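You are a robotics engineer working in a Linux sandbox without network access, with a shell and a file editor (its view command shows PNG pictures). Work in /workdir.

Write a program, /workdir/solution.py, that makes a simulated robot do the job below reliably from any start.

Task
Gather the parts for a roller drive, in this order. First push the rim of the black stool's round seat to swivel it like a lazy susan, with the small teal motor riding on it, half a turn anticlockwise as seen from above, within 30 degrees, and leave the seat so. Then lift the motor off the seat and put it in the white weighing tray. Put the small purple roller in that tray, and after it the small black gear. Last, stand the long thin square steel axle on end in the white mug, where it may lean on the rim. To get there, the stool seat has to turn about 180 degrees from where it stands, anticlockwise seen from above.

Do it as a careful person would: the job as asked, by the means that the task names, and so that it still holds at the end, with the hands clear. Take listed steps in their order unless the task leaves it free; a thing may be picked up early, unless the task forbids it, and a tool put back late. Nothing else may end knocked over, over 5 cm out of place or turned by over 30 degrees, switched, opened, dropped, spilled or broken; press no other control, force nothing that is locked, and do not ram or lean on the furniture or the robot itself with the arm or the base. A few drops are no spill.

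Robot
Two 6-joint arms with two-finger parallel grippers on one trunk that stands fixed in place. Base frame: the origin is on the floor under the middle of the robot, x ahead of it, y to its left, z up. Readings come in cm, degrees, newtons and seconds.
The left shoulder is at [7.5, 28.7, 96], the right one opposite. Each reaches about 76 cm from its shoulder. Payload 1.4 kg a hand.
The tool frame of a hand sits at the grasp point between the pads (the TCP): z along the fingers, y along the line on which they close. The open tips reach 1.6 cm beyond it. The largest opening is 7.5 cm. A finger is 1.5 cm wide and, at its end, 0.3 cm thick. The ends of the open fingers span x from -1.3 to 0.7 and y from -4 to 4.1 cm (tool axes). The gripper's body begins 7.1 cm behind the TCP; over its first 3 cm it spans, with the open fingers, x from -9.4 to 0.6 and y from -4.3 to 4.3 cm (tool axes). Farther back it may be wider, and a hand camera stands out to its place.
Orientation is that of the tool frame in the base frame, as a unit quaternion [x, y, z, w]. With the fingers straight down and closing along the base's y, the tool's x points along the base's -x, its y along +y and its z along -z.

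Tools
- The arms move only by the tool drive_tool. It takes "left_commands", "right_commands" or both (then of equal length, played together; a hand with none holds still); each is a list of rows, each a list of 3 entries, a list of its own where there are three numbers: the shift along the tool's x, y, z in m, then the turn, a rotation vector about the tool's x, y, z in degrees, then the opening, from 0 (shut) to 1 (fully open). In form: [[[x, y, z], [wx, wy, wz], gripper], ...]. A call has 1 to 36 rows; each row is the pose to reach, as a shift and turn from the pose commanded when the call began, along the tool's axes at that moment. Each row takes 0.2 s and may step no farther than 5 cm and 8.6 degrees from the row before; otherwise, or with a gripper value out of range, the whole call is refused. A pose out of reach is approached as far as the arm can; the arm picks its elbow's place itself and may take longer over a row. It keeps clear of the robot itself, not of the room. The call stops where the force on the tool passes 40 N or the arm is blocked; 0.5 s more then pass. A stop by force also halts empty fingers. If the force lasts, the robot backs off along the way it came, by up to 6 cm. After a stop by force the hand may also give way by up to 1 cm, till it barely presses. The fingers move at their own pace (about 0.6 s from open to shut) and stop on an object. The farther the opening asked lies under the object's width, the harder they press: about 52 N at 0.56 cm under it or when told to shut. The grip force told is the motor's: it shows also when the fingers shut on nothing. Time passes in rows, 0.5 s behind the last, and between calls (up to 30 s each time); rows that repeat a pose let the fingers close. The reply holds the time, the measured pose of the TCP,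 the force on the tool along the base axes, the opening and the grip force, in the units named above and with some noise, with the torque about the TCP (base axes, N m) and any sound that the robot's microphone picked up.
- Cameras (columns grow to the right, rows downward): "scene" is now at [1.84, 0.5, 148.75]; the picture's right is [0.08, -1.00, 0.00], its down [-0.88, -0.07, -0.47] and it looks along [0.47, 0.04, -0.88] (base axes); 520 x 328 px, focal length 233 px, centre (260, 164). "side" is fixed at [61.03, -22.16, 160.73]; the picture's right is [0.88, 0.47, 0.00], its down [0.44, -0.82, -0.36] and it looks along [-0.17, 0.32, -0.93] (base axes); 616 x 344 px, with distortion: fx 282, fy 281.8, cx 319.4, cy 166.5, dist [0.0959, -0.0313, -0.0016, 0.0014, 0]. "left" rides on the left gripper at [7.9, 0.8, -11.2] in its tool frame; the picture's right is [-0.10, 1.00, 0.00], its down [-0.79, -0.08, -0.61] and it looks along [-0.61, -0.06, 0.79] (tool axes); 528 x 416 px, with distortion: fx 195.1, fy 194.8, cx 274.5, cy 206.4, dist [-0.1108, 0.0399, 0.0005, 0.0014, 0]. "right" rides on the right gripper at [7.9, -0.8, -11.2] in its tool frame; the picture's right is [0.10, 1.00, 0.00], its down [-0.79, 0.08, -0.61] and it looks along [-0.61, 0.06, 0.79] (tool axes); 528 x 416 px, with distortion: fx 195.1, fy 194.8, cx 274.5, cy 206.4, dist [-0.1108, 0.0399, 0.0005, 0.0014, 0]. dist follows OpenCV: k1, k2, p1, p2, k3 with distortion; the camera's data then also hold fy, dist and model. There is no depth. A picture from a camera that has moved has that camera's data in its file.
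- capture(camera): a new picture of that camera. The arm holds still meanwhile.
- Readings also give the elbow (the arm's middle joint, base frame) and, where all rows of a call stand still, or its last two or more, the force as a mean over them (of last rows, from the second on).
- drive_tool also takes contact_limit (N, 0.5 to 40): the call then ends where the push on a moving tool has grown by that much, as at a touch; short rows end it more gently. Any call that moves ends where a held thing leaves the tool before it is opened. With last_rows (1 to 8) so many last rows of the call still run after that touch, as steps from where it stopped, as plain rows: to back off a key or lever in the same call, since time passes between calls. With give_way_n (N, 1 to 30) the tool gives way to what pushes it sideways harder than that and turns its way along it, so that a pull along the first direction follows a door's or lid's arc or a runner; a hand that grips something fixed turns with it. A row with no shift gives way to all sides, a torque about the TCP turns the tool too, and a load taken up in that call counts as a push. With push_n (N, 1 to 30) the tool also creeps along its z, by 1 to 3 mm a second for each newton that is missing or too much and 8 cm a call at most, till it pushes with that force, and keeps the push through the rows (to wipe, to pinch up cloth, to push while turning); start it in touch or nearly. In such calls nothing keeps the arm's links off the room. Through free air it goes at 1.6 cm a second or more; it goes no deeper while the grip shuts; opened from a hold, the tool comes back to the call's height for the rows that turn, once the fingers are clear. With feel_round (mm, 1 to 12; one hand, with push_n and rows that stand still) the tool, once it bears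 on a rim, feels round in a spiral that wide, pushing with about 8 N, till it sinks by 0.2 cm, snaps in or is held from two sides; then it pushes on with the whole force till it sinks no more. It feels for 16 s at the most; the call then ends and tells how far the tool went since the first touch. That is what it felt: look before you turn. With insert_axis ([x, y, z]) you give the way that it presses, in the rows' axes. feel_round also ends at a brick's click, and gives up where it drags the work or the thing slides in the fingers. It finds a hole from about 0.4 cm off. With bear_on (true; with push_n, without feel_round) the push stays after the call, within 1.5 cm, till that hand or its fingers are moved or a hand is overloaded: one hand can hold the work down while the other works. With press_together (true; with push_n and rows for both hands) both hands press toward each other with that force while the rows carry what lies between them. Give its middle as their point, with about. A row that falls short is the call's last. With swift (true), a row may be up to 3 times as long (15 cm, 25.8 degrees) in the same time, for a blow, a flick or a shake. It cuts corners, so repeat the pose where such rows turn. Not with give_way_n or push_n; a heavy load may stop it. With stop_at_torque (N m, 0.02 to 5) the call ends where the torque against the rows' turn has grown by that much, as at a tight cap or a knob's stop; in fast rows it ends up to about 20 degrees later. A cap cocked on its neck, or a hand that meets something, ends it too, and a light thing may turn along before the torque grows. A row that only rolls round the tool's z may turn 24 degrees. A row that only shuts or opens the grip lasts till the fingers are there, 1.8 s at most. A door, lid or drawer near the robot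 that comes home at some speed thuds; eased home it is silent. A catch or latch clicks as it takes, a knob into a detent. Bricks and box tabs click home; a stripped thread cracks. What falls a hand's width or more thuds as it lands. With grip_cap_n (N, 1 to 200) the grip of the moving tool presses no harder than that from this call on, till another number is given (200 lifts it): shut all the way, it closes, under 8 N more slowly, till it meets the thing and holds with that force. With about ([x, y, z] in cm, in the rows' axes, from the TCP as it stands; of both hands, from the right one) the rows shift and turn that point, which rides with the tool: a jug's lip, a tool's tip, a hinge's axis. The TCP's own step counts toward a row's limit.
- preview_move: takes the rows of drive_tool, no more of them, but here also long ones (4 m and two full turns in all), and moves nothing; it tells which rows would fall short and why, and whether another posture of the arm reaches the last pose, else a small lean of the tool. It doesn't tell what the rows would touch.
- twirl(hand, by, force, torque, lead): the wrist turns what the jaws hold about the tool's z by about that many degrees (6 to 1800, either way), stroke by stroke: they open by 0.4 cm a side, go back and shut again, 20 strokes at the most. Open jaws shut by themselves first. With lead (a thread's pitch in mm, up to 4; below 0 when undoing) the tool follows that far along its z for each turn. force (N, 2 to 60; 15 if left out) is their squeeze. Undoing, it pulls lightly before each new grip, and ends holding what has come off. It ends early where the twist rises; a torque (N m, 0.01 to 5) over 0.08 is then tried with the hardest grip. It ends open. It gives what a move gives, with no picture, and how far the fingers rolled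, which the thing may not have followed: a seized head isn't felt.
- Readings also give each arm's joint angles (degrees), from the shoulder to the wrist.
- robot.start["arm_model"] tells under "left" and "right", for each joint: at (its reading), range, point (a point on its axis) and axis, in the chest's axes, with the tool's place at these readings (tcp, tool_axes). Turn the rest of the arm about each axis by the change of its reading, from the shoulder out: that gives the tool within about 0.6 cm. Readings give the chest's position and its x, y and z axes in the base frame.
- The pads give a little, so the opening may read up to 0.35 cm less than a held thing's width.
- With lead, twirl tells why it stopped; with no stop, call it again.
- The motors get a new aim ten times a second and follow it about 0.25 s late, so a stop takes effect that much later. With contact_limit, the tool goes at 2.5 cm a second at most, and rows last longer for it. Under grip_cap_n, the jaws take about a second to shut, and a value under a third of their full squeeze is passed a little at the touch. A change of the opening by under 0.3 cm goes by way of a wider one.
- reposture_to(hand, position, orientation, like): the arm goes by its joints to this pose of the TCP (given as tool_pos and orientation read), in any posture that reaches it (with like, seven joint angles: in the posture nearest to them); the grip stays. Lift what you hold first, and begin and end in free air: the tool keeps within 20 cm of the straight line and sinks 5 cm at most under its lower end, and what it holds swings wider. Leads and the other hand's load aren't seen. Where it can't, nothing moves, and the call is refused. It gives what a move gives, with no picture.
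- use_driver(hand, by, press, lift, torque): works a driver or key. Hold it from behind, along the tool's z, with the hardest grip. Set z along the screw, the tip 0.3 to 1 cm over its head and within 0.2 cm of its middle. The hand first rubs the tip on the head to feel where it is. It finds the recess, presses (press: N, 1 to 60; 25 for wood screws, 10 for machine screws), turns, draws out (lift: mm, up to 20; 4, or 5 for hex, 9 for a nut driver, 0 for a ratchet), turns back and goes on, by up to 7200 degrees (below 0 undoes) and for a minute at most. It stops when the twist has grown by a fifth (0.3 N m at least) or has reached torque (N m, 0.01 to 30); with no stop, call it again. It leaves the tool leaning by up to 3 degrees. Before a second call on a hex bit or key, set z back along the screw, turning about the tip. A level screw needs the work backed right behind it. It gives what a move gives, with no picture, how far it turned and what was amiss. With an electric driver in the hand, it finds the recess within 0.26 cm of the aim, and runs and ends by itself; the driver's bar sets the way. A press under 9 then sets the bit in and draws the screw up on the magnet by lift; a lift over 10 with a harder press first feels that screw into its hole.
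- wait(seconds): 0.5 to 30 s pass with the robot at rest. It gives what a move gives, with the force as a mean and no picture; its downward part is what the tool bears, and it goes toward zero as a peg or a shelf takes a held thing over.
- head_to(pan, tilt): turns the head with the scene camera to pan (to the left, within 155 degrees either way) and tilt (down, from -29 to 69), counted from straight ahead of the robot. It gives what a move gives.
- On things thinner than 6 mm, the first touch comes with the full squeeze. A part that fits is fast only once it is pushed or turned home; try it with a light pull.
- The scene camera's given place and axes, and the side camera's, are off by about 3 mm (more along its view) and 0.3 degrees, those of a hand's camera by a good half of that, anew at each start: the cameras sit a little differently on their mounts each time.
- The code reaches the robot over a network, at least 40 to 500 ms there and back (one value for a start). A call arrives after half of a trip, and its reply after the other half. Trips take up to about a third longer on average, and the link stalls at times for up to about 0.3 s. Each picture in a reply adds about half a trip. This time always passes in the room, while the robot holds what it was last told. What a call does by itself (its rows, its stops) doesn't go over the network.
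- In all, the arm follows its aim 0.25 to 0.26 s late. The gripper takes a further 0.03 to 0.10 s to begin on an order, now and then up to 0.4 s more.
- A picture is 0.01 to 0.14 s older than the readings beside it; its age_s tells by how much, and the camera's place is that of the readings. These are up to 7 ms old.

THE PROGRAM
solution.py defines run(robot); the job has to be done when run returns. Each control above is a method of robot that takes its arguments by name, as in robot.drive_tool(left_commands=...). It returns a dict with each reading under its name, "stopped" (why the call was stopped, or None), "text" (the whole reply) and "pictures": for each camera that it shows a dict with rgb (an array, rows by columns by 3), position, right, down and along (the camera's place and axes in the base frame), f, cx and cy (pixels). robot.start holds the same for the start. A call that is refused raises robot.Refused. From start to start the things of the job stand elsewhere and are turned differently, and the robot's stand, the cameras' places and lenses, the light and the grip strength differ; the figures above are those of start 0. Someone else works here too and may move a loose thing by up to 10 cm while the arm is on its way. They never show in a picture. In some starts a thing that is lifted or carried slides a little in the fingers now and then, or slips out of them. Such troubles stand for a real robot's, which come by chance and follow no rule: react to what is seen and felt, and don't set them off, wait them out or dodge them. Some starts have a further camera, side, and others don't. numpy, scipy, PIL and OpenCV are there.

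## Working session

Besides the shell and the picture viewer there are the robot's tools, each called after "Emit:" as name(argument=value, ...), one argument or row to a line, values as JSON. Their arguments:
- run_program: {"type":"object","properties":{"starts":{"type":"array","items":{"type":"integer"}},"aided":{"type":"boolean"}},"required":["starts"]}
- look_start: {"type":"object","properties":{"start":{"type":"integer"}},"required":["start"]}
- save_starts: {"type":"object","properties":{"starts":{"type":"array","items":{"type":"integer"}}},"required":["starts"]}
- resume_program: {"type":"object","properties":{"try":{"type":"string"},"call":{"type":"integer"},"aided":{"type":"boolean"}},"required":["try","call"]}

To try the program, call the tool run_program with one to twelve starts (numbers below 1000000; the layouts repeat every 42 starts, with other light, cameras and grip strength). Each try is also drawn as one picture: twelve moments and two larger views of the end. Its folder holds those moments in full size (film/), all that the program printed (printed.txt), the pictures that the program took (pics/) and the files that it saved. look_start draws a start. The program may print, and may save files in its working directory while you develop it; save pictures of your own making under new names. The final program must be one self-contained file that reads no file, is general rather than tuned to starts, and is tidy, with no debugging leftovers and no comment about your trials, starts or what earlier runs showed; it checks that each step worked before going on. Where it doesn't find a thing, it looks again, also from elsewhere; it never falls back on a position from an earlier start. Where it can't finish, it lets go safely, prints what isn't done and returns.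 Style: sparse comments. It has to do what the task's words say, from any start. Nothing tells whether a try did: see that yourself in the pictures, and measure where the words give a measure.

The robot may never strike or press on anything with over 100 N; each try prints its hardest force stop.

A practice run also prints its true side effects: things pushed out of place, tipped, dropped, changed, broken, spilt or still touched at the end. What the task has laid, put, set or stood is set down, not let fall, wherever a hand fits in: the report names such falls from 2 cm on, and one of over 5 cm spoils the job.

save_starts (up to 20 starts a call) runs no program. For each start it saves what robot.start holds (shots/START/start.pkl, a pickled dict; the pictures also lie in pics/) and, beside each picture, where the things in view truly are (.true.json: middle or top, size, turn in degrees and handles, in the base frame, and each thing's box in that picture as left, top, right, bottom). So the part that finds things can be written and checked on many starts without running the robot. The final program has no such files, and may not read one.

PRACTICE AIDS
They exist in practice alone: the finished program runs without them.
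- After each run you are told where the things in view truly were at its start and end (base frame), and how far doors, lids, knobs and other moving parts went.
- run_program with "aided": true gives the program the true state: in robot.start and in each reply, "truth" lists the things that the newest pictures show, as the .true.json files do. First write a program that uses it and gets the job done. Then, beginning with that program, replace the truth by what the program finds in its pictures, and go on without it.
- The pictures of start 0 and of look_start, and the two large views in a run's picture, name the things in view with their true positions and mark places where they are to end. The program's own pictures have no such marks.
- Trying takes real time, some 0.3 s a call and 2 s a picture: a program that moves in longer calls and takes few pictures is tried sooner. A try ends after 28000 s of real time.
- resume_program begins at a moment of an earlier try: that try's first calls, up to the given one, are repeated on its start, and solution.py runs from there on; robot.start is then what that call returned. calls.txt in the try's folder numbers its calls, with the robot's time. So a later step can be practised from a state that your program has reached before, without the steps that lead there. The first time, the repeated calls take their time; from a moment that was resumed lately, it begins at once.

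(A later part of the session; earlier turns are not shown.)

```bash
cd /workdir && cat src/g_job.py
```

```text
RIM_FOLLOWS = 0.88
OPENING = {"motor": 6.5, "roller": 5.0, "gear": 6.4, "axle": 2.8}
HOVER = 16.0


class Job(Eyes):
    def __init__(self, robot):
        super().__init__(robot)
        self.turned, self.unchecked_turn, self.press = 0.0, 0.0, 1.9
        self.wall_gap, self.reach_past = 0.6, 0.8

    # The seat

    def rim_pose(self, angle, radius, twist):
        p = at_height(self.seat, SEAT_Z - 1.5) + heading(angle) * radius
        return p, rot(2, angle + 180) @ rot(1, -32) @ hand_axes(twist)

    def plan_stroke(self, sweep):
        """Hand, twist of the hand and the rim angles from and to which a fingertip can push."""
        angles = np.arange(40.0, 320, 2.5)[::int(np.sign(sweep))]
        options = []
        for hand in SIDE:
            for twist in (0, -15, 15, -30, 30):
                room = np.full(len(angles), 9.0)
                for radius in (SEAT_RADIUS + 0.5, SEAT_RADIUS + 5):
                    q, slack = solve_joints(hand, *self.rim_pose(angles, radius, twist))
                    gap = gaps(TRUNK + [self.bench()] + self.loose("motor"), *arm_spheres(hand, q, 0)).min(1)
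                    room = np.minimum(room, np.minimum(gap, slack * 0.6))
                q, _ = solve_joints(hand, *self.rim_pose(angles, SEAT_RADIUS + 1.5, twist))
                clear = gaps([self.things["motor"].distance], *arm_spheres(hand, q, 0)).min(1) > 2
                for i in np.flatnonzero(clear):
                    for j in range(i + 2, min(i + int(round(abs(sweep) / 2.5)) + 1, len(angles))):
                        least = room[i:j + 1].min()
                        if least > 2.2:
                            options.append((j - i + 2 * min(least, 4.5) - abs(twist) / 10, hand, twist, angles[i], angles[j]))
        if not options:
            raise Setback("the seat's rim is out of reach")
        return max(options)[1:]

    def stroke(self, sweep):
        """Presses the shut fingertips on the rim and carries it round."""
        hand, twist, first, last = self.plan_stroke(sweep)
        arm = self.arms[hand]
        self.park(other(hand))
        arm.grip = 0
        self.go(hand, *self.rim_pose(first, SEAT_RADIUS + 5, twist))
        arm.settle(*self.rim_pose(first, SEAT_RADIUS + 4, twist), within=0.5)
        for radius in SEAT_RADIUS + np.array([0.6, -0.3, -1.2]):
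            arm.line(*self.rim_pose(first, radius, twist), step=0.6)
            touch = norm((arm.pos - self.seat)[:2])
            if touch > radius + 1.2:
                break
        arm.line(*self.rim_pose(first, touch - self.press, twist), step=0.6)
        began = bearing(arm.pos - self.seat)
        p, axes = self.rim_pose(np.linspace(first, last, 60), touch - self.press, twist)
        f0 = self.readings[hand + '_contact_force']  # DEBUG
        try:
            arm.run_through(p + arm.droop, axes, 0.9)
        except Setback:
            self.press = max(self.press - 0.5, 1.0)
        ended = bearing(arm.pos - self.seat)
        self.unchecked_turn = RIM_FOLLOWS * wrap(ended - began)
        self.turned += self.unchecked_turn
        self.things["motor"] = self.things["motor"].swung(self.seat, self.unchecked_turn)
        print(f"  {hand} tw {twist} {first}..{last} touch {touch:.1f} end {norm((arm.pos - self.seat)[:2]):.1f} z {arm.pos[2]:.1f} droop {arm.droop} F {f0} {self.readings[hand + '_contact_force']}")  # DEBUG
        arm.line(*self.rim_pose(ended, SEAT_RADIUS + 5, twist), step=1.0)

    def check_turn(self):
        """Corrects the seat's turn by the motor's, unless the motor has been shifted on the seat."""
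        expected, seen = self.things["motor"], self.find("motor")
        extra = wrap(seen.yaw - expected.yaw, 180)
        print(f"stroke {self.unchecked_turn:.0f} extra {extra:.0f} off {norm(expected.swung(self.seat, extra).pos - seen.pos):.1f} total {self.turned + extra:.0f}")  # DEBUG
        if norm(expected.swung(self.seat, extra).pos - seen.pos) < 2.5:
            self.turned += extra
            if extra / self.unchecked_turn < -0.45:
                self.press = min(self.press + 0.5, 3.2)
        self.unchecked_turn = 0.0

    def turn_seat(self):
        """One stroke. True once the seat has made its half turn."""
        if self.unchecked_turn:
            self.check_turn()
        missing = 180 - self.turned
        if abs(missing) < 9:
            return True
        self.stroke(missing / np.ceil(abs(missing) / 62) + 6 * np.sign(missing))

    # Picking up

    def grasp_plan(self, hand, thing, rod_cost=None, like=None):
        """The best grasp, or the best one like an earlier one: its cost, the way of it, TCP and tool axes."""
        name = thing.name
        opening = OPENING[name]

        def pose(yaw, tilt, lean, along):
            yaw = thing.yaw + 180 * (yaw > 0) if name in OBLONGS else yaw + bearing(thing.pos - BASE[hand])
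            axes = hand_axes(yaw, tilt, lean)
            if name == "axle":
                along = along + np.sign(along) * (AXLE_LENGTH / 2 - 6.5)
            p = thing.pos + np.multiply.outer(along, heading(thing.yaw)) - axes @ PAD
            tips = np.minimum(axes[..., 2, :] @ [0.6, 0, 1.6], axes[..., 2, :] @ [-1.2, 0, 1.6])
            touch = thing.pos[2] - HEIGHT[name] / 2 - tips + np.abs(axes[..., 2, 1]) * opening / 2
            return at_height(p, np.maximum(p[..., 2], touch + 0.4) if name == "motor" else touch), axes

        def cost(yaw, tilt, lean, along):
            p, axes = pose(yaw, tilt, lean, along)
            total = self.pose_cost(hand, p, axes, opening, but=(name,), wanted=3.0, near=1.0)
            total += self.pose_cost(hand, p - 4.5 * axes[..., 2] + UP, axes, opening, but=(name,), wanted=3.0, near=1.5)
            q, slack = self.arms[hand].solve(p + 0.8 * unit(p - BASE[hand]) + UP, axes)
            total += joint_cost(slack) / 10 + stretch_cost(q)
            total += (lean / (12 if name == "motor" else 5)) ** 2 + (hinge(np.abs(lean) - 15) / 3) ** 2 + (hinge(-tilt) / 12) ** 2
            if name == "axle":
                free = -np.sign(along)[:, None] * heading(thing.yaw)
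                angle = np.degrees(np.arctan2((free * axes[..., 2]).sum(1), (free * axes[..., 0]).sum(1)))
                return total + (tilt / 25) ** 2 + 0.3 * np.abs(np.abs(along) - 1.5) + np.minimum(rod_cost(angle), 12)
            return total + ((tilt - 30) / 20) ** 2 + (along / 0.6) ** 2

        reach = {"motor": 1.2, "axle": 2.5}.get(name, 0.0)
        way, least = search(cost, [-180, -30, -35, -reach], [180, 55, 35, reach], count=400, like=like, leeway=[6, 8, 5, 0.5])
        return (least, way, *pose(*way))

    def pick(self, hand, name, rod_cost=None):
        arm, thing = self.arms[hand], self.things[name]
        self.park(other(hand))
        arm.trust_readings()
        arm.grip = OPENING[name]
        cost, way, p, axes = self.grasp_plan(hand, thing, rod_cost)
        print(f"pick {name} {hand} cost {cost:.1f} way {way} q {arm.solve(p, axes)[0].round()}")  # DEBUG
        if cost > UNFIT:
            raise Setback(f"the {hand} hand cannot get at the {name}")
        self.go(hand, p - 4.5 * axes[:, 2] + UP, axes)
        self.look_close(hand, name)
        _, way, p, axes = self.grasp_plan(hand, thing, rod_cost, way)
        arm.settle(p - 2.5 * axes[:, 2] + 0.6 * UP, axes)
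        self.look_close(hand, name, 0.4)
        arm.settle(p - 2.5 * axes[:, 2] + 0.6 * UP, axes)
        if name == "motor":
            arm.settle(p, axes, within=0.3, step=0.8)
        else:
            arm.settle(p + 1.0 * UP, axes, step=0.8)
            arm.lower(p)
        arm.set_grip(0)
        self.note(hand, "gripped " + name)  # DEBUG
        if not arm.holds(name):
            arm.set_grip(OPENING[name])
            raise Setback(f"the fingers missed the {name}")
        middle = (thing.pos - (arm.pos if name == "motor" else at_height(arm.pos, p[2]))) @ arm.axes * [1, 0, 1]
        ahead = unit(arm.axes.T @ heading(thing.yaw if name in OBLONGS else bearing(axes[:, 1]) + 90) * [1, 0, 1])
        if name == "axle":
            ahead *= np.sign(ahead @ middle)
        arm.take(name, middle, rod_axes(np.degrees(np.arctan2(ahead[2], ahead[0]))))
        del self.things[name]
        arm.line(p + 2 * UP - 0.7 * axes[:, 2], axes, step=0.7)
        arm.line(p - 4.5 * axes[:, 2] + UP * (7 if name == "axle" else 1), axes)
        self.note(hand, "lifted " + name)  # DEBUG

    # Setting down

    def fall_guess(self, hand, local):
        """How far a small part would have to fall at these spots of the tray."""
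        tray = self.things["tray"]
        way = tray.local(BASE[hand])[:2] - local[..., :2]
        pitch = np.radians(np.clip(30 + 3 * (73 - norm(way)), 10, 70))
        run = ((TRAY[:2] / 2 - local[..., :2] * np.sign(way)) / np.maximum(np.abs(unit(way)), 1e-6)).min(-1)
        fall = np.maximum(3.4 + 0.9 / np.cos(pitch) - run * np.tan(pitch), 2 - 0.26 * (np.degrees(pitch) - 30))
        return hinge(fall) + 2 * hinge(norm(way) - 73.5)

    def tray_plan(self, hand, like=None):
        """The best way to leave the held part in the tray, or the best one like an earlier one; its TCP and tool axes."""
        arm, tray = self.arms[hand], self.things["tray"]
        name, load = arm.held, arm.load
        later = PARTS[PARTS.index(name) + 1:]
        inside = [self.things[part] for part in PARTS if self.in_tray(part)]

        def pose(u, v, fall, pitch, swing, roll):
            spot = tray.place(np.stack([u, v, fall + TRAY_FLOOR - TRAY[2] / 2], -1))
            axes = wrist_axes(hand, spot, pitch, swing, roll)
            under = (axes[..., 2, :] @ (load[:, :3] - arm.held_at).T - load[:, 3]).min(-1)
            return spot - np.multiply.outer(under, UP) - axes @ arm.held_at, axes

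        def cost(u, v, fall, pitch, swing, roll, *spots):
            p, axes = pose(u, v, fall, pitch, swing, roll)
            total = self.pose_cost(hand, p, axes, arm.width + 0.5, load, wanted=self.wall_gap + 0.5, near=self.wall_gap)
            total += joint_cost(arm.solve(at_height(p, np.maximum(p[:, 2], tray.pos[2] + 5)), axes)[1]) / 20
            body = p[:, None] + load[:, :3] @ axes.transpose(0, 2, 1)
            spare = (TRAY[:2] / 2 - TRAY_WALL - np.abs(tray.local(body)[..., :2])).min(-1)
            total += 3 * gap_cost((spare - load[:, 3]).min(1), self.wall_gap + 0.2)
            for thing in inside:
                overlap = 0.6 - (thing.distance(at_height(body, thing.pos[2])) - load[:, 3]).min(1)
                total += 7 * np.clip(overlap, 0, 1.3 * HEIGHT[thing.name])
            drop = body[..., 2].mean(1) - (tray.pos[2] - TRAY[2] / 2 + TRAY_FLOOR + HEIGHT[name] / 2)
            tipped = np.degrees(np.arccos(np.clip(np.abs(axes[:, 2] @ arm.held_axes[:, 2]), 0, 1)))
            total += fall + 0.5 * drop + 1.5 * hinge(drop - 1.3) ** 2 + 20 * hinge(drop - 3.8) ** 2
            total += (tipped / 25) ** 2 + (hinge(tipped - 30) / 8) ** 2
            taken = [(tray.local(body), load[:, 3])]
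            for part, su, sv in zip(later, spots[::2], spots[1::2]):
                spot = np.stack([su, sv, 0 * su], -1)
                spare = (TRAY[:2] / 2 - TRAY_WALL - np.abs(spot[:, :2])).min(1)
                for centres, radii in taken:
                    spare = np.minimum(spare, (norm((centres - spot[:, None])[..., :2]) - radii).min(1))
                for thing in inside:
                    spare = np.minimum(spare, thing.distance(at_height(tray.place(spot), thing.pos[2])))
                guess = self.fall_guess(hand, spot)
                total += 5 * hinge(GRIP_WIDTH[part] / 2 + 1.0 - spare) ** 2 + guess + hinge(guess - 1.3) ** 2
                taken.append((spot[:, None], GRIP_WIDTH[part] / 2))
            return total

        high = np.array([5, 3.5, 4.2, 90, 40, 45] + [5, 3.5] * len(later))
        low = -high
        low[2:4] = 0, 10
        best, least = search(cost, low, high, 2400, 12, like, [1.5, 1.5, 5, 6, 6, 8] + [2, 2] * len(later))
        print(f"tray plan {name} cost {least:.1f} {best} q {arm.solve(*pose(*best[:6]))[0].round()}")  # DEBUG
        if least > 100:
            raise Setback("the tray is out of reach")
        return (best, *pose(*best[:6]))

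    def put_in_tray(self, hand):
        arm = self.arms[hand]
        name = arm.held  # DEBUG
        arm.trust_readings()
        way, p, axes = self.tray_plan(hand)
        self.face(hand, self.things["tray"].pos, 24, axes @ GAZE - 0.5 * UP, like=arm.nearest_joints(p, axes))
        self.look_close(hand, "tray")
        way, p, axes = self.tray_plan(hand, way)
        self.go(hand, p + (TRAY[2] + 3 - way[2]) * UP, axes)
        if self.register(hand, "tray", 0.6):
            way, p, axes = self.tray_plan(hand, way)
        fall = way[2]
        above = p + (TRAY[2] + 1 - fall) * UP
        arm.settle(above, axes)
        arm.settle(p + 1.0 * UP, axes, step=0.7, within=0.3)
        if fall < 0.5:
            arm.lower(p, beyond=1.0)
        else:
            arm.settle(p, axes, step=0.5, within=0.3)
        print("set at", arm.pos - p)  # DEBUG
        if arm.pos[2] - p[2] > max(TRAY[2] - TRAY_FLOOR - 1.2 - fall, 0.8):
            arm.line(above + 2 * UP, axes, step=0.7)
            self.wall_gap += 0.3
            raise Setback(f"the {arm.held} caught on the tray's rim")
        self.let_go(hand)
        arm.line(at_height(arm.pos, above[2] + 1), axes, step=0.7)
        self.withdraw(hand, [2.5, 1.5, 0], [1.5, 3, 2])
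        self.note(hand, "released " + name)  # DEBUG

    def let_go(self, hand):
        arm = self.arms[hand]
        name = arm.held
        self.note(hand, "down " + name)  # DEBUG
        self.things[name] = Thing(name, arm.pos + arm.axes @ arm.held_at, bearing(arm.axes @ arm.held_axes[:, 0]))
        arm.release(arm.width + 0.8)

    def put_on_bench(self, hand, taker=None):
        """Leaves the held thing on a free spot of the bench, where the taker can get at it."""
        arm = self.arms[hand]
        name, load = arm.held, arm.load
        self.park(other(hand))
        arm.trust_readings()
        level = rot(0, 180 * (arm.held_axes[2, 2] > 0)) @ arm.held_axes.T

        def pose(depth, side, yaw):
            spot, axes = self.on_bench(np.stack([depth, side, 0 * side + HEIGHT[name] / 2], -1)), rot(2, yaw) @ level
            return spot, spot - axes @ arm.held_at, axes

        def cost(depth, side, yaw):
            spot, p, axes = pose(depth, side, yaw)
            total = self.pose_cost(hand, p, axes, OPENING[name], load, wanted=3.0, near=2.0)
            total += joint_cost(solve_joints(hand, p + 3 * UP, axes)[1]) / 10
            if taker:
                toward = bearing(spot - BASE[taker])
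                toward += wrap(yaw - toward, 180) * (name == "motor")
                total += np.min([self.pose_cost(taker, spot + heading(toward), hand_axes(toward, tilt), OPENING[name], wanted=3.0, near=2.0)
                                 + tilt / 20 for tilt in (20, 30, 40)], 0)
            return total + hinge(6 - depth) ** 2 / 2

        best, least = search(cost, [3.5, -45, -180], [20, 45, 180])
        print("relay", best, least)  # DEBUG
        if least > UNFIT:
            raise Setback(f"no free spot to pass the {name} on")
        _, p, axes = pose(*best)
        self.go(hand, p + 3 * UP - axes[:, 2], axes)
        arm.settle(p + 1.2 * UP, axes, within=0.4)
        arm.lower(p)
        self.let_go(hand)
        arm.grip = OPENING[name]
        self.withdraw(hand, [5, 2], [1, 4])

    def arrived(self, name):
        """Whether a part lies in the tray; if not, finds it."""
        left_there = self.in_tray(name)
        if left_there and self.look_into_tray(name):
            return True
        try:
            self.find(name)
        except Unseen:
            if left_there:
                print(f"The {name} was let go in the tray, but shows neither there nor anywhere else.")
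            elif not self.look_into_tray(name):
                raise
            return True
        return False

    def gather(self, name):
        """One move that brings a part nearer to the tray. True once it lies there."""
        hand = self.holder()
        if hand is None and self.arrived(name):
            return True
        reach = {h: norm((self.things["tray"].pos - BASE[h])[:2]) for h in SIDE}
        put = {h: hinge(reach[h] - 64) ** 2 / 6 + 100 * (reach[h] > max(76, min(reach.values()))) for h in SIDE}
        onward = {h: min(put[h], put[other(h)] + 10) for h in SIDE}
        if hand is None:
            self.pick(min(SIDE, key=lambda h: self.grasp_plan(h, self.things[name])[0] + onward[h]), name)
        elif onward[hand] < put[hand]:
            self.put_on_bench(hand, other(hand))
        else:
            self.put_in_tray(hand)

    # The axle

    def standing_pose(self, held_at, held_axes, yaw, lean_x, lean_y):
        """TCP and tool axes that put the axle's free end on the mug's floor."""
        axes = rot(0, lean_x) @ rot(1, lean_y) @ rot(2, yaw) @ rot(1, 90) @ np.swapaxes(held_axes, -1, -2)
        down = (axes @ held_axes)[..., 0]
        foot = self.things["mug"].pos + (MUG_FLOOR - HEIGHT["mug"] / 2) * UP + 4 * down * [1, 1, 0]
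        return foot - AXLE_LENGTH / 2 * down - (axes @ held_at[..., None])[..., 0], axes, down

    def standing_cost(self, hand, held_at, held_axes, yaw, lean_x, lean_y):
        p, axes, down = self.standing_pose(held_at, held_axes, yaw, lean_x, lean_y)
        total = self.pose_cost(hand, p, axes, 2.5, but=("axle",), wanted=2.5, near=1.5)
        q, slack = solve_joints(hand, p - HOVER * down, axes)
        total += joint_cost(slack) + stretch_cost(q)
        total += joint_cost(solve_joints(hand, p - HOVER * down + 2 * unit(p - BASE[hand]), axes)[1]) / 20
        ok = total < 100
        total[ok] += sum(3 * self.hides(hand, q[ok], self.things["mug"].pos + 12 * UP, radius) for radius in (1, 2.5, 4))
        return total + (lean_x ** 2 + lean_y ** 2) / 50

    def rod_costs(self, hand):
        """The cost of standing the axle in the mug, as a function of its angle in that hand."""
        angles = np.arange(-20.0, 201, 10)
        angle, yaw, lean_x, lean_y = combos(angles, np.arange(0, 360, 10), [-8, 0, 8], [-8, 0, 8])
        held_axes = rod_axes(angle)
        held_at = held_axes[..., 0] * (AXLE_LENGTH / 2 - STUB)
        costs = self.standing_cost(hand, held_at, held_axes, yaw, lean_x, lean_y).reshape(len(angles), -1).min(1)
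        return lambda a: np.interp(wrap(a - 90) + 90, angles, costs, left=200, right=200)

    def standing_plan(self, hand):
        arm = self.arms[hand]
        best, least = search(lambda *x: self.standing_cost(hand, arm.held_at, arm.held_axes, *x), [-180, -15, -15], [180, 15, 15])
        return (least, *self.standing_pose(arm.held_at, arm.held_axes, *best))

    def handover_plan(self, hand, rod_cost):
        """Poses of the giving and the taking hand, and the axle's angle in the latter."""
        giver, taker = self.arms[hand], other(hand)
        meet = giver.held_at + giver.held_axes[:, 0] * (AXLE_LENGTH / 2 - STUB)
        solids = self.furniture() + self.loose()
        floor = rod_cost(np.arange(-20.0, 200, 5)).min()

        def poses(x, y, z, yaw, slope, spin, quarter, angle):
            point = np.stack([x, y, z], -1)
            rod = rot(2, yaw) @ rot(1, slope) @ rot(0, spin)
            gives = rod @ giver.held_axes.T
            takes = rod @ rot(0, 90 * np.round(quarter)) @ rot(2, 180) @ np.swapaxes(rod_axes(angle), -1, -2)
            return point - gives @ meet, gives, point, takes

        def cost(*x):
            p, gives, point, takes = poses(*x)
            q_give, slack = solve_joints(hand, p, gives)
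            total = joint_cost(slack - 3) + joint_cost(solve_joints(hand, p - 5 * gives[..., 2], gives)[1])
            q_take, slack = solve_joints(taker, point, takes)
            total += joint_cost(slack - 6) + joint_cost(solve_joints(taker, point - 6 * takes[..., 2], takes)[1])
            total += joint_cost(solve_joints(taker, point + 2 * unit(point - BASE[taker]), takes)[1])
            total += stretch_cost(q_give, 55) + stretch_cost(q_take, 55)
            ok = total < 100
            a, ra = arm_spheres(hand, q_give[ok], 2.0)
            b, rb = arm_spheres(taker, q_take[ok], FULL_OPEN)
            square = (a ** 2).sum(-1)[:, :, None] + (b ** 2).sum(-1)[:, None] - 2 * a @ b.transpose(0, 2, 1)
            between = (np.sqrt(hinge(square)) - ra[:, None] - rb).min((1, 2))
            around = np.minimum(gaps(solids, *giver.spheres(q_give[ok])).min(1), gaps(solids, b, rb).min(1))
            total[ok] += np.minimum(2 * gap_cost(between, 6.0) + 2 * gap_cost(around, 7.0), 90)
            middle = p + gives @ giver.held_at
            total += 0.15 * hinge(self.edge + 6 - middle @ heading(self.bench_yaw)) + 0.08 * (middle[:, 2] - BENCH_Z)
            return total + (np.minimum(rod_cost(x[-1]) - floor, 60) if floor < UNFIT else 0) + ((x[-1] - 15) / 20) ** 2

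        best, least = search(cost, [25, -30, 78, -180, -70, -180, -0.49, -10], [62, 30, 115, 180, 70, 180, 3.49, 40],
                             count=2500, rounds=14)
        print("handover", best.round(), least)  # DEBUG
        if least > UNFIT:
            raise Setback("no room to pass the axle from hand to hand")
        return (*poses(*best), best[-1])

    def hand_over(self, hand):
        giver, taker = self.arms[hand], self.arms[other(hand)]
        giver.trust_readings()
        p, gives, point, takes, angle = self.handover_plan(hand, self.rod_costs(taker.hand))
        self.park(taker.hand)
        self.go(hand, p, gives)
        taker.grip = FULL_OPEN
        point += giver.pos - p
        self.go(taker.hand, point - 6 * takes[:, 2], takes)
        for back in (4, -self.reach_past):
            self.note(taker.hand, "offer axle")  # DEBUG
            taker.settle(self.look_at_offer(taker.hand) - back * takes[:, 2], takes, within=0.5, step=0.8)
        self.note(taker.hand, "around axle")  # DEBUG
        taker.set_grip(0)
        self.note(taker.hand, "both hold")  # DEBUG
        if not taker.holds("axle"):
            taker.set_grip(FULL_OPEN)
            taker.line(taker.pos - 7 * takes[:, 2], takes)
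            self.reach_past = min(self.reach_past + 1.2, 3.2)
            raise Setback("the fingers missed the axle")
        taker.take("axle", rod_axes(angle)[:, 0] * (AXLE_LENGTH / 2 - STUB) - [0, 0, 0.8], rod_axes(angle))
        giver.release(3.0)
        giver.line(p - 5 * gives[:, 2], gives, step=1.0)
        self.note(taker.hand, "taken")  # DEBUG
        self.park(hand)

    def watch_mug(self, hand, hover, axes, post):
        """Holds the axle beside the mug while the other hand takes its post. Gives its view and the head's of the empty mug."""
        arm, mug = self.arms[hand], self.things["mug"]
        aside = np.arange(-60.0, 61, 15)
        spots = hover + UP + 10.5 * heading(bearing(BASE[hand] - mug.pos) + aside)
        costs = self.pose_cost(hand, spots, np.tile(axes, (len(spots), 1, 1)), arm.width, arm.load, wanted=4.0, near=4.0)
        self.go(hand, spots[np.argmin(costs + np.abs(aside) / 30)], axes)
        needed = [balls(*arm.spheres(arm.nearest_joints(hover + offset, axes)))
                  for offset in (2 * UP, -HOVER * UP, -12 * (UP + axes[:, 2]))]
        across = heading(bearing(mug.pos - HEAD) + post * SIDE[hand])
        self.face(other(hand), mug.pos + 10 * UP, 30, across - 0.5 * UP, keep_off=needed)
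        return self.look_close(other(hand), "mug"), self.snap("scene")

    def aim_at_mug(self, hand, hover, axes):
        """Brings the axle's free end over the mug by crossing lines of sight. Gives the TCP for that and the views of the empty mug."""
        error, sightings = np.zeros(3), []
        for post in (70, 0, 110):
            before = self.watch_mug(hand, hover, axes, post)
            for _ in range(2):
                self.arms[hand].settle(hover - error, axes, within=0.4)
                sightings += self.look_at_foot(hand, before)
                known = sum((np.outer(way, way) for way, _ in sightings), np.diag([0.05, 0.05, 1]))
                error = np.linalg.solve(known, sum((way * off for way, off in sightings), np.zeros(3)))
            print("  error", error, np.linalg.eigvalsh(known))  # DEBUG
            if np.linalg.eigvalsh(known)[0] > 0.3:
                return hover - error, before
        raise Setback("the axle does not show over the mug")

    def put_in_mug(self, hand):
        """True if the axle shows standing in the mug afterwards."""
        arm, mug = self.arms[hand], self.things["mug"]
        arm.trust_readings()
        _, p, axes, down = self.standing_plan(hand)
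        print("standing", _, solve_joints(hand, p, axes)[0].round(), down)  # DEBUG
        hover, before = self.aim_at_mug(hand, p - HOVER * down, axes)
        arm.settle(hover, axes, within=0.4)
        if arm.lower(hover + 1.5 * down, HOVER + 3.5, down) > 7.5 - HOVER:
            arm.line(hover, axes, step=1.0)
            raise Setback("the axle did not go into the mug")
        self.note(hand, "standing")  # DEBUG
        self.false_axles.append(mug.pos + np.vstack([ring(4, z=4), ring(8, z=16)]))
        arm.shift = -hinge(arm.pos[2] - p[2]) * UP
        with contextlib.suppress(Setback):
            for width in (1.5, 3.0, 5.0, FULL_OPEN):
                arm.release(width)
            self.withdraw(hand, [12] * 4, hinge(12 * axes[2, 2] + np.array([2, 6, 10, 14])), step=0.6)
        self.standing_axle = cylinder(mug.pos, 9, BENCH_Z + HEIGHT["mug"], BENCH_Z + MUG_FLOOR + AXLE_LENGTH)
        self.note(hand, "left standing")  # DEBUG
        with contextlib.suppress(Setback):
            self.park(hand)
        return self.sees_standing(other(hand), before)

    def stand_axle(self):
        """One move that brings the axle nearer to the mug. True once it stands there."""
        hand = self.holder()
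        if hand:
            self.arms[hand].tries += 1
            if self.arms[hand].tries > 3:
                return self.put_on_bench(hand)
            return self.put_in_mug(hand) if self.standing_plan(hand)[0] < 13 else self.hand_over(hand)
        try:
            axle = self.find("axle")
        except Unseen:
            if not self.standing_axle:
                self.false_axles.clear()
                raise
            print("The axle was let go in the mug, but shows neither there nor anywhere else.")
            return True
        self.standing_axle = None
        rod_cost = {h: self.rod_costs(h) for h in SIDE}
        hand = min(SIDE, key=lambda h: self.grasp_plan(h, axle, rod_cost[h])[0])
        self.pick(hand, "axle", rod_cost[hand])

    # The whole job

    def persist(self, move):
        """Repeats a move till it reports its goal reached."""
        setbacks, stuck = 0, False
        for _ in range(30):
            try:
                if stuck:
                    stuck = False
                    self.back_off()
                if move():
                    return True
            except (Setback, self.robot.Refused) as why:
                print("Setback:", why)
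                setbacks, stuck = setbacks + 1, True
                if setbacks > 7:
                    break
        return False

    def clear_hands(self):
        while self.holder():
            self.put_on_bench(self.holder())
        for hand in SIDE:
            self.park(hand)
        return True

    def work(self):
        steps = [("find the things", self.survey), ("turn the seat", self.turn_seat),
                 *((f"put the {name} in the tray", functools.partial(self.gather, name)) for name in PARTS),
                 ("stand the axle in the mug", self.stand_axle)]
        while steps and self.persist(steps[0][1]):
            steps.pop(0)
        undone = [what for what, _ in steps] + ([] if self.persist(self.clear_hands) else ["clear the hands"])
        print("Not done: " + "; ".join(undone) if undone else "Done.")
```

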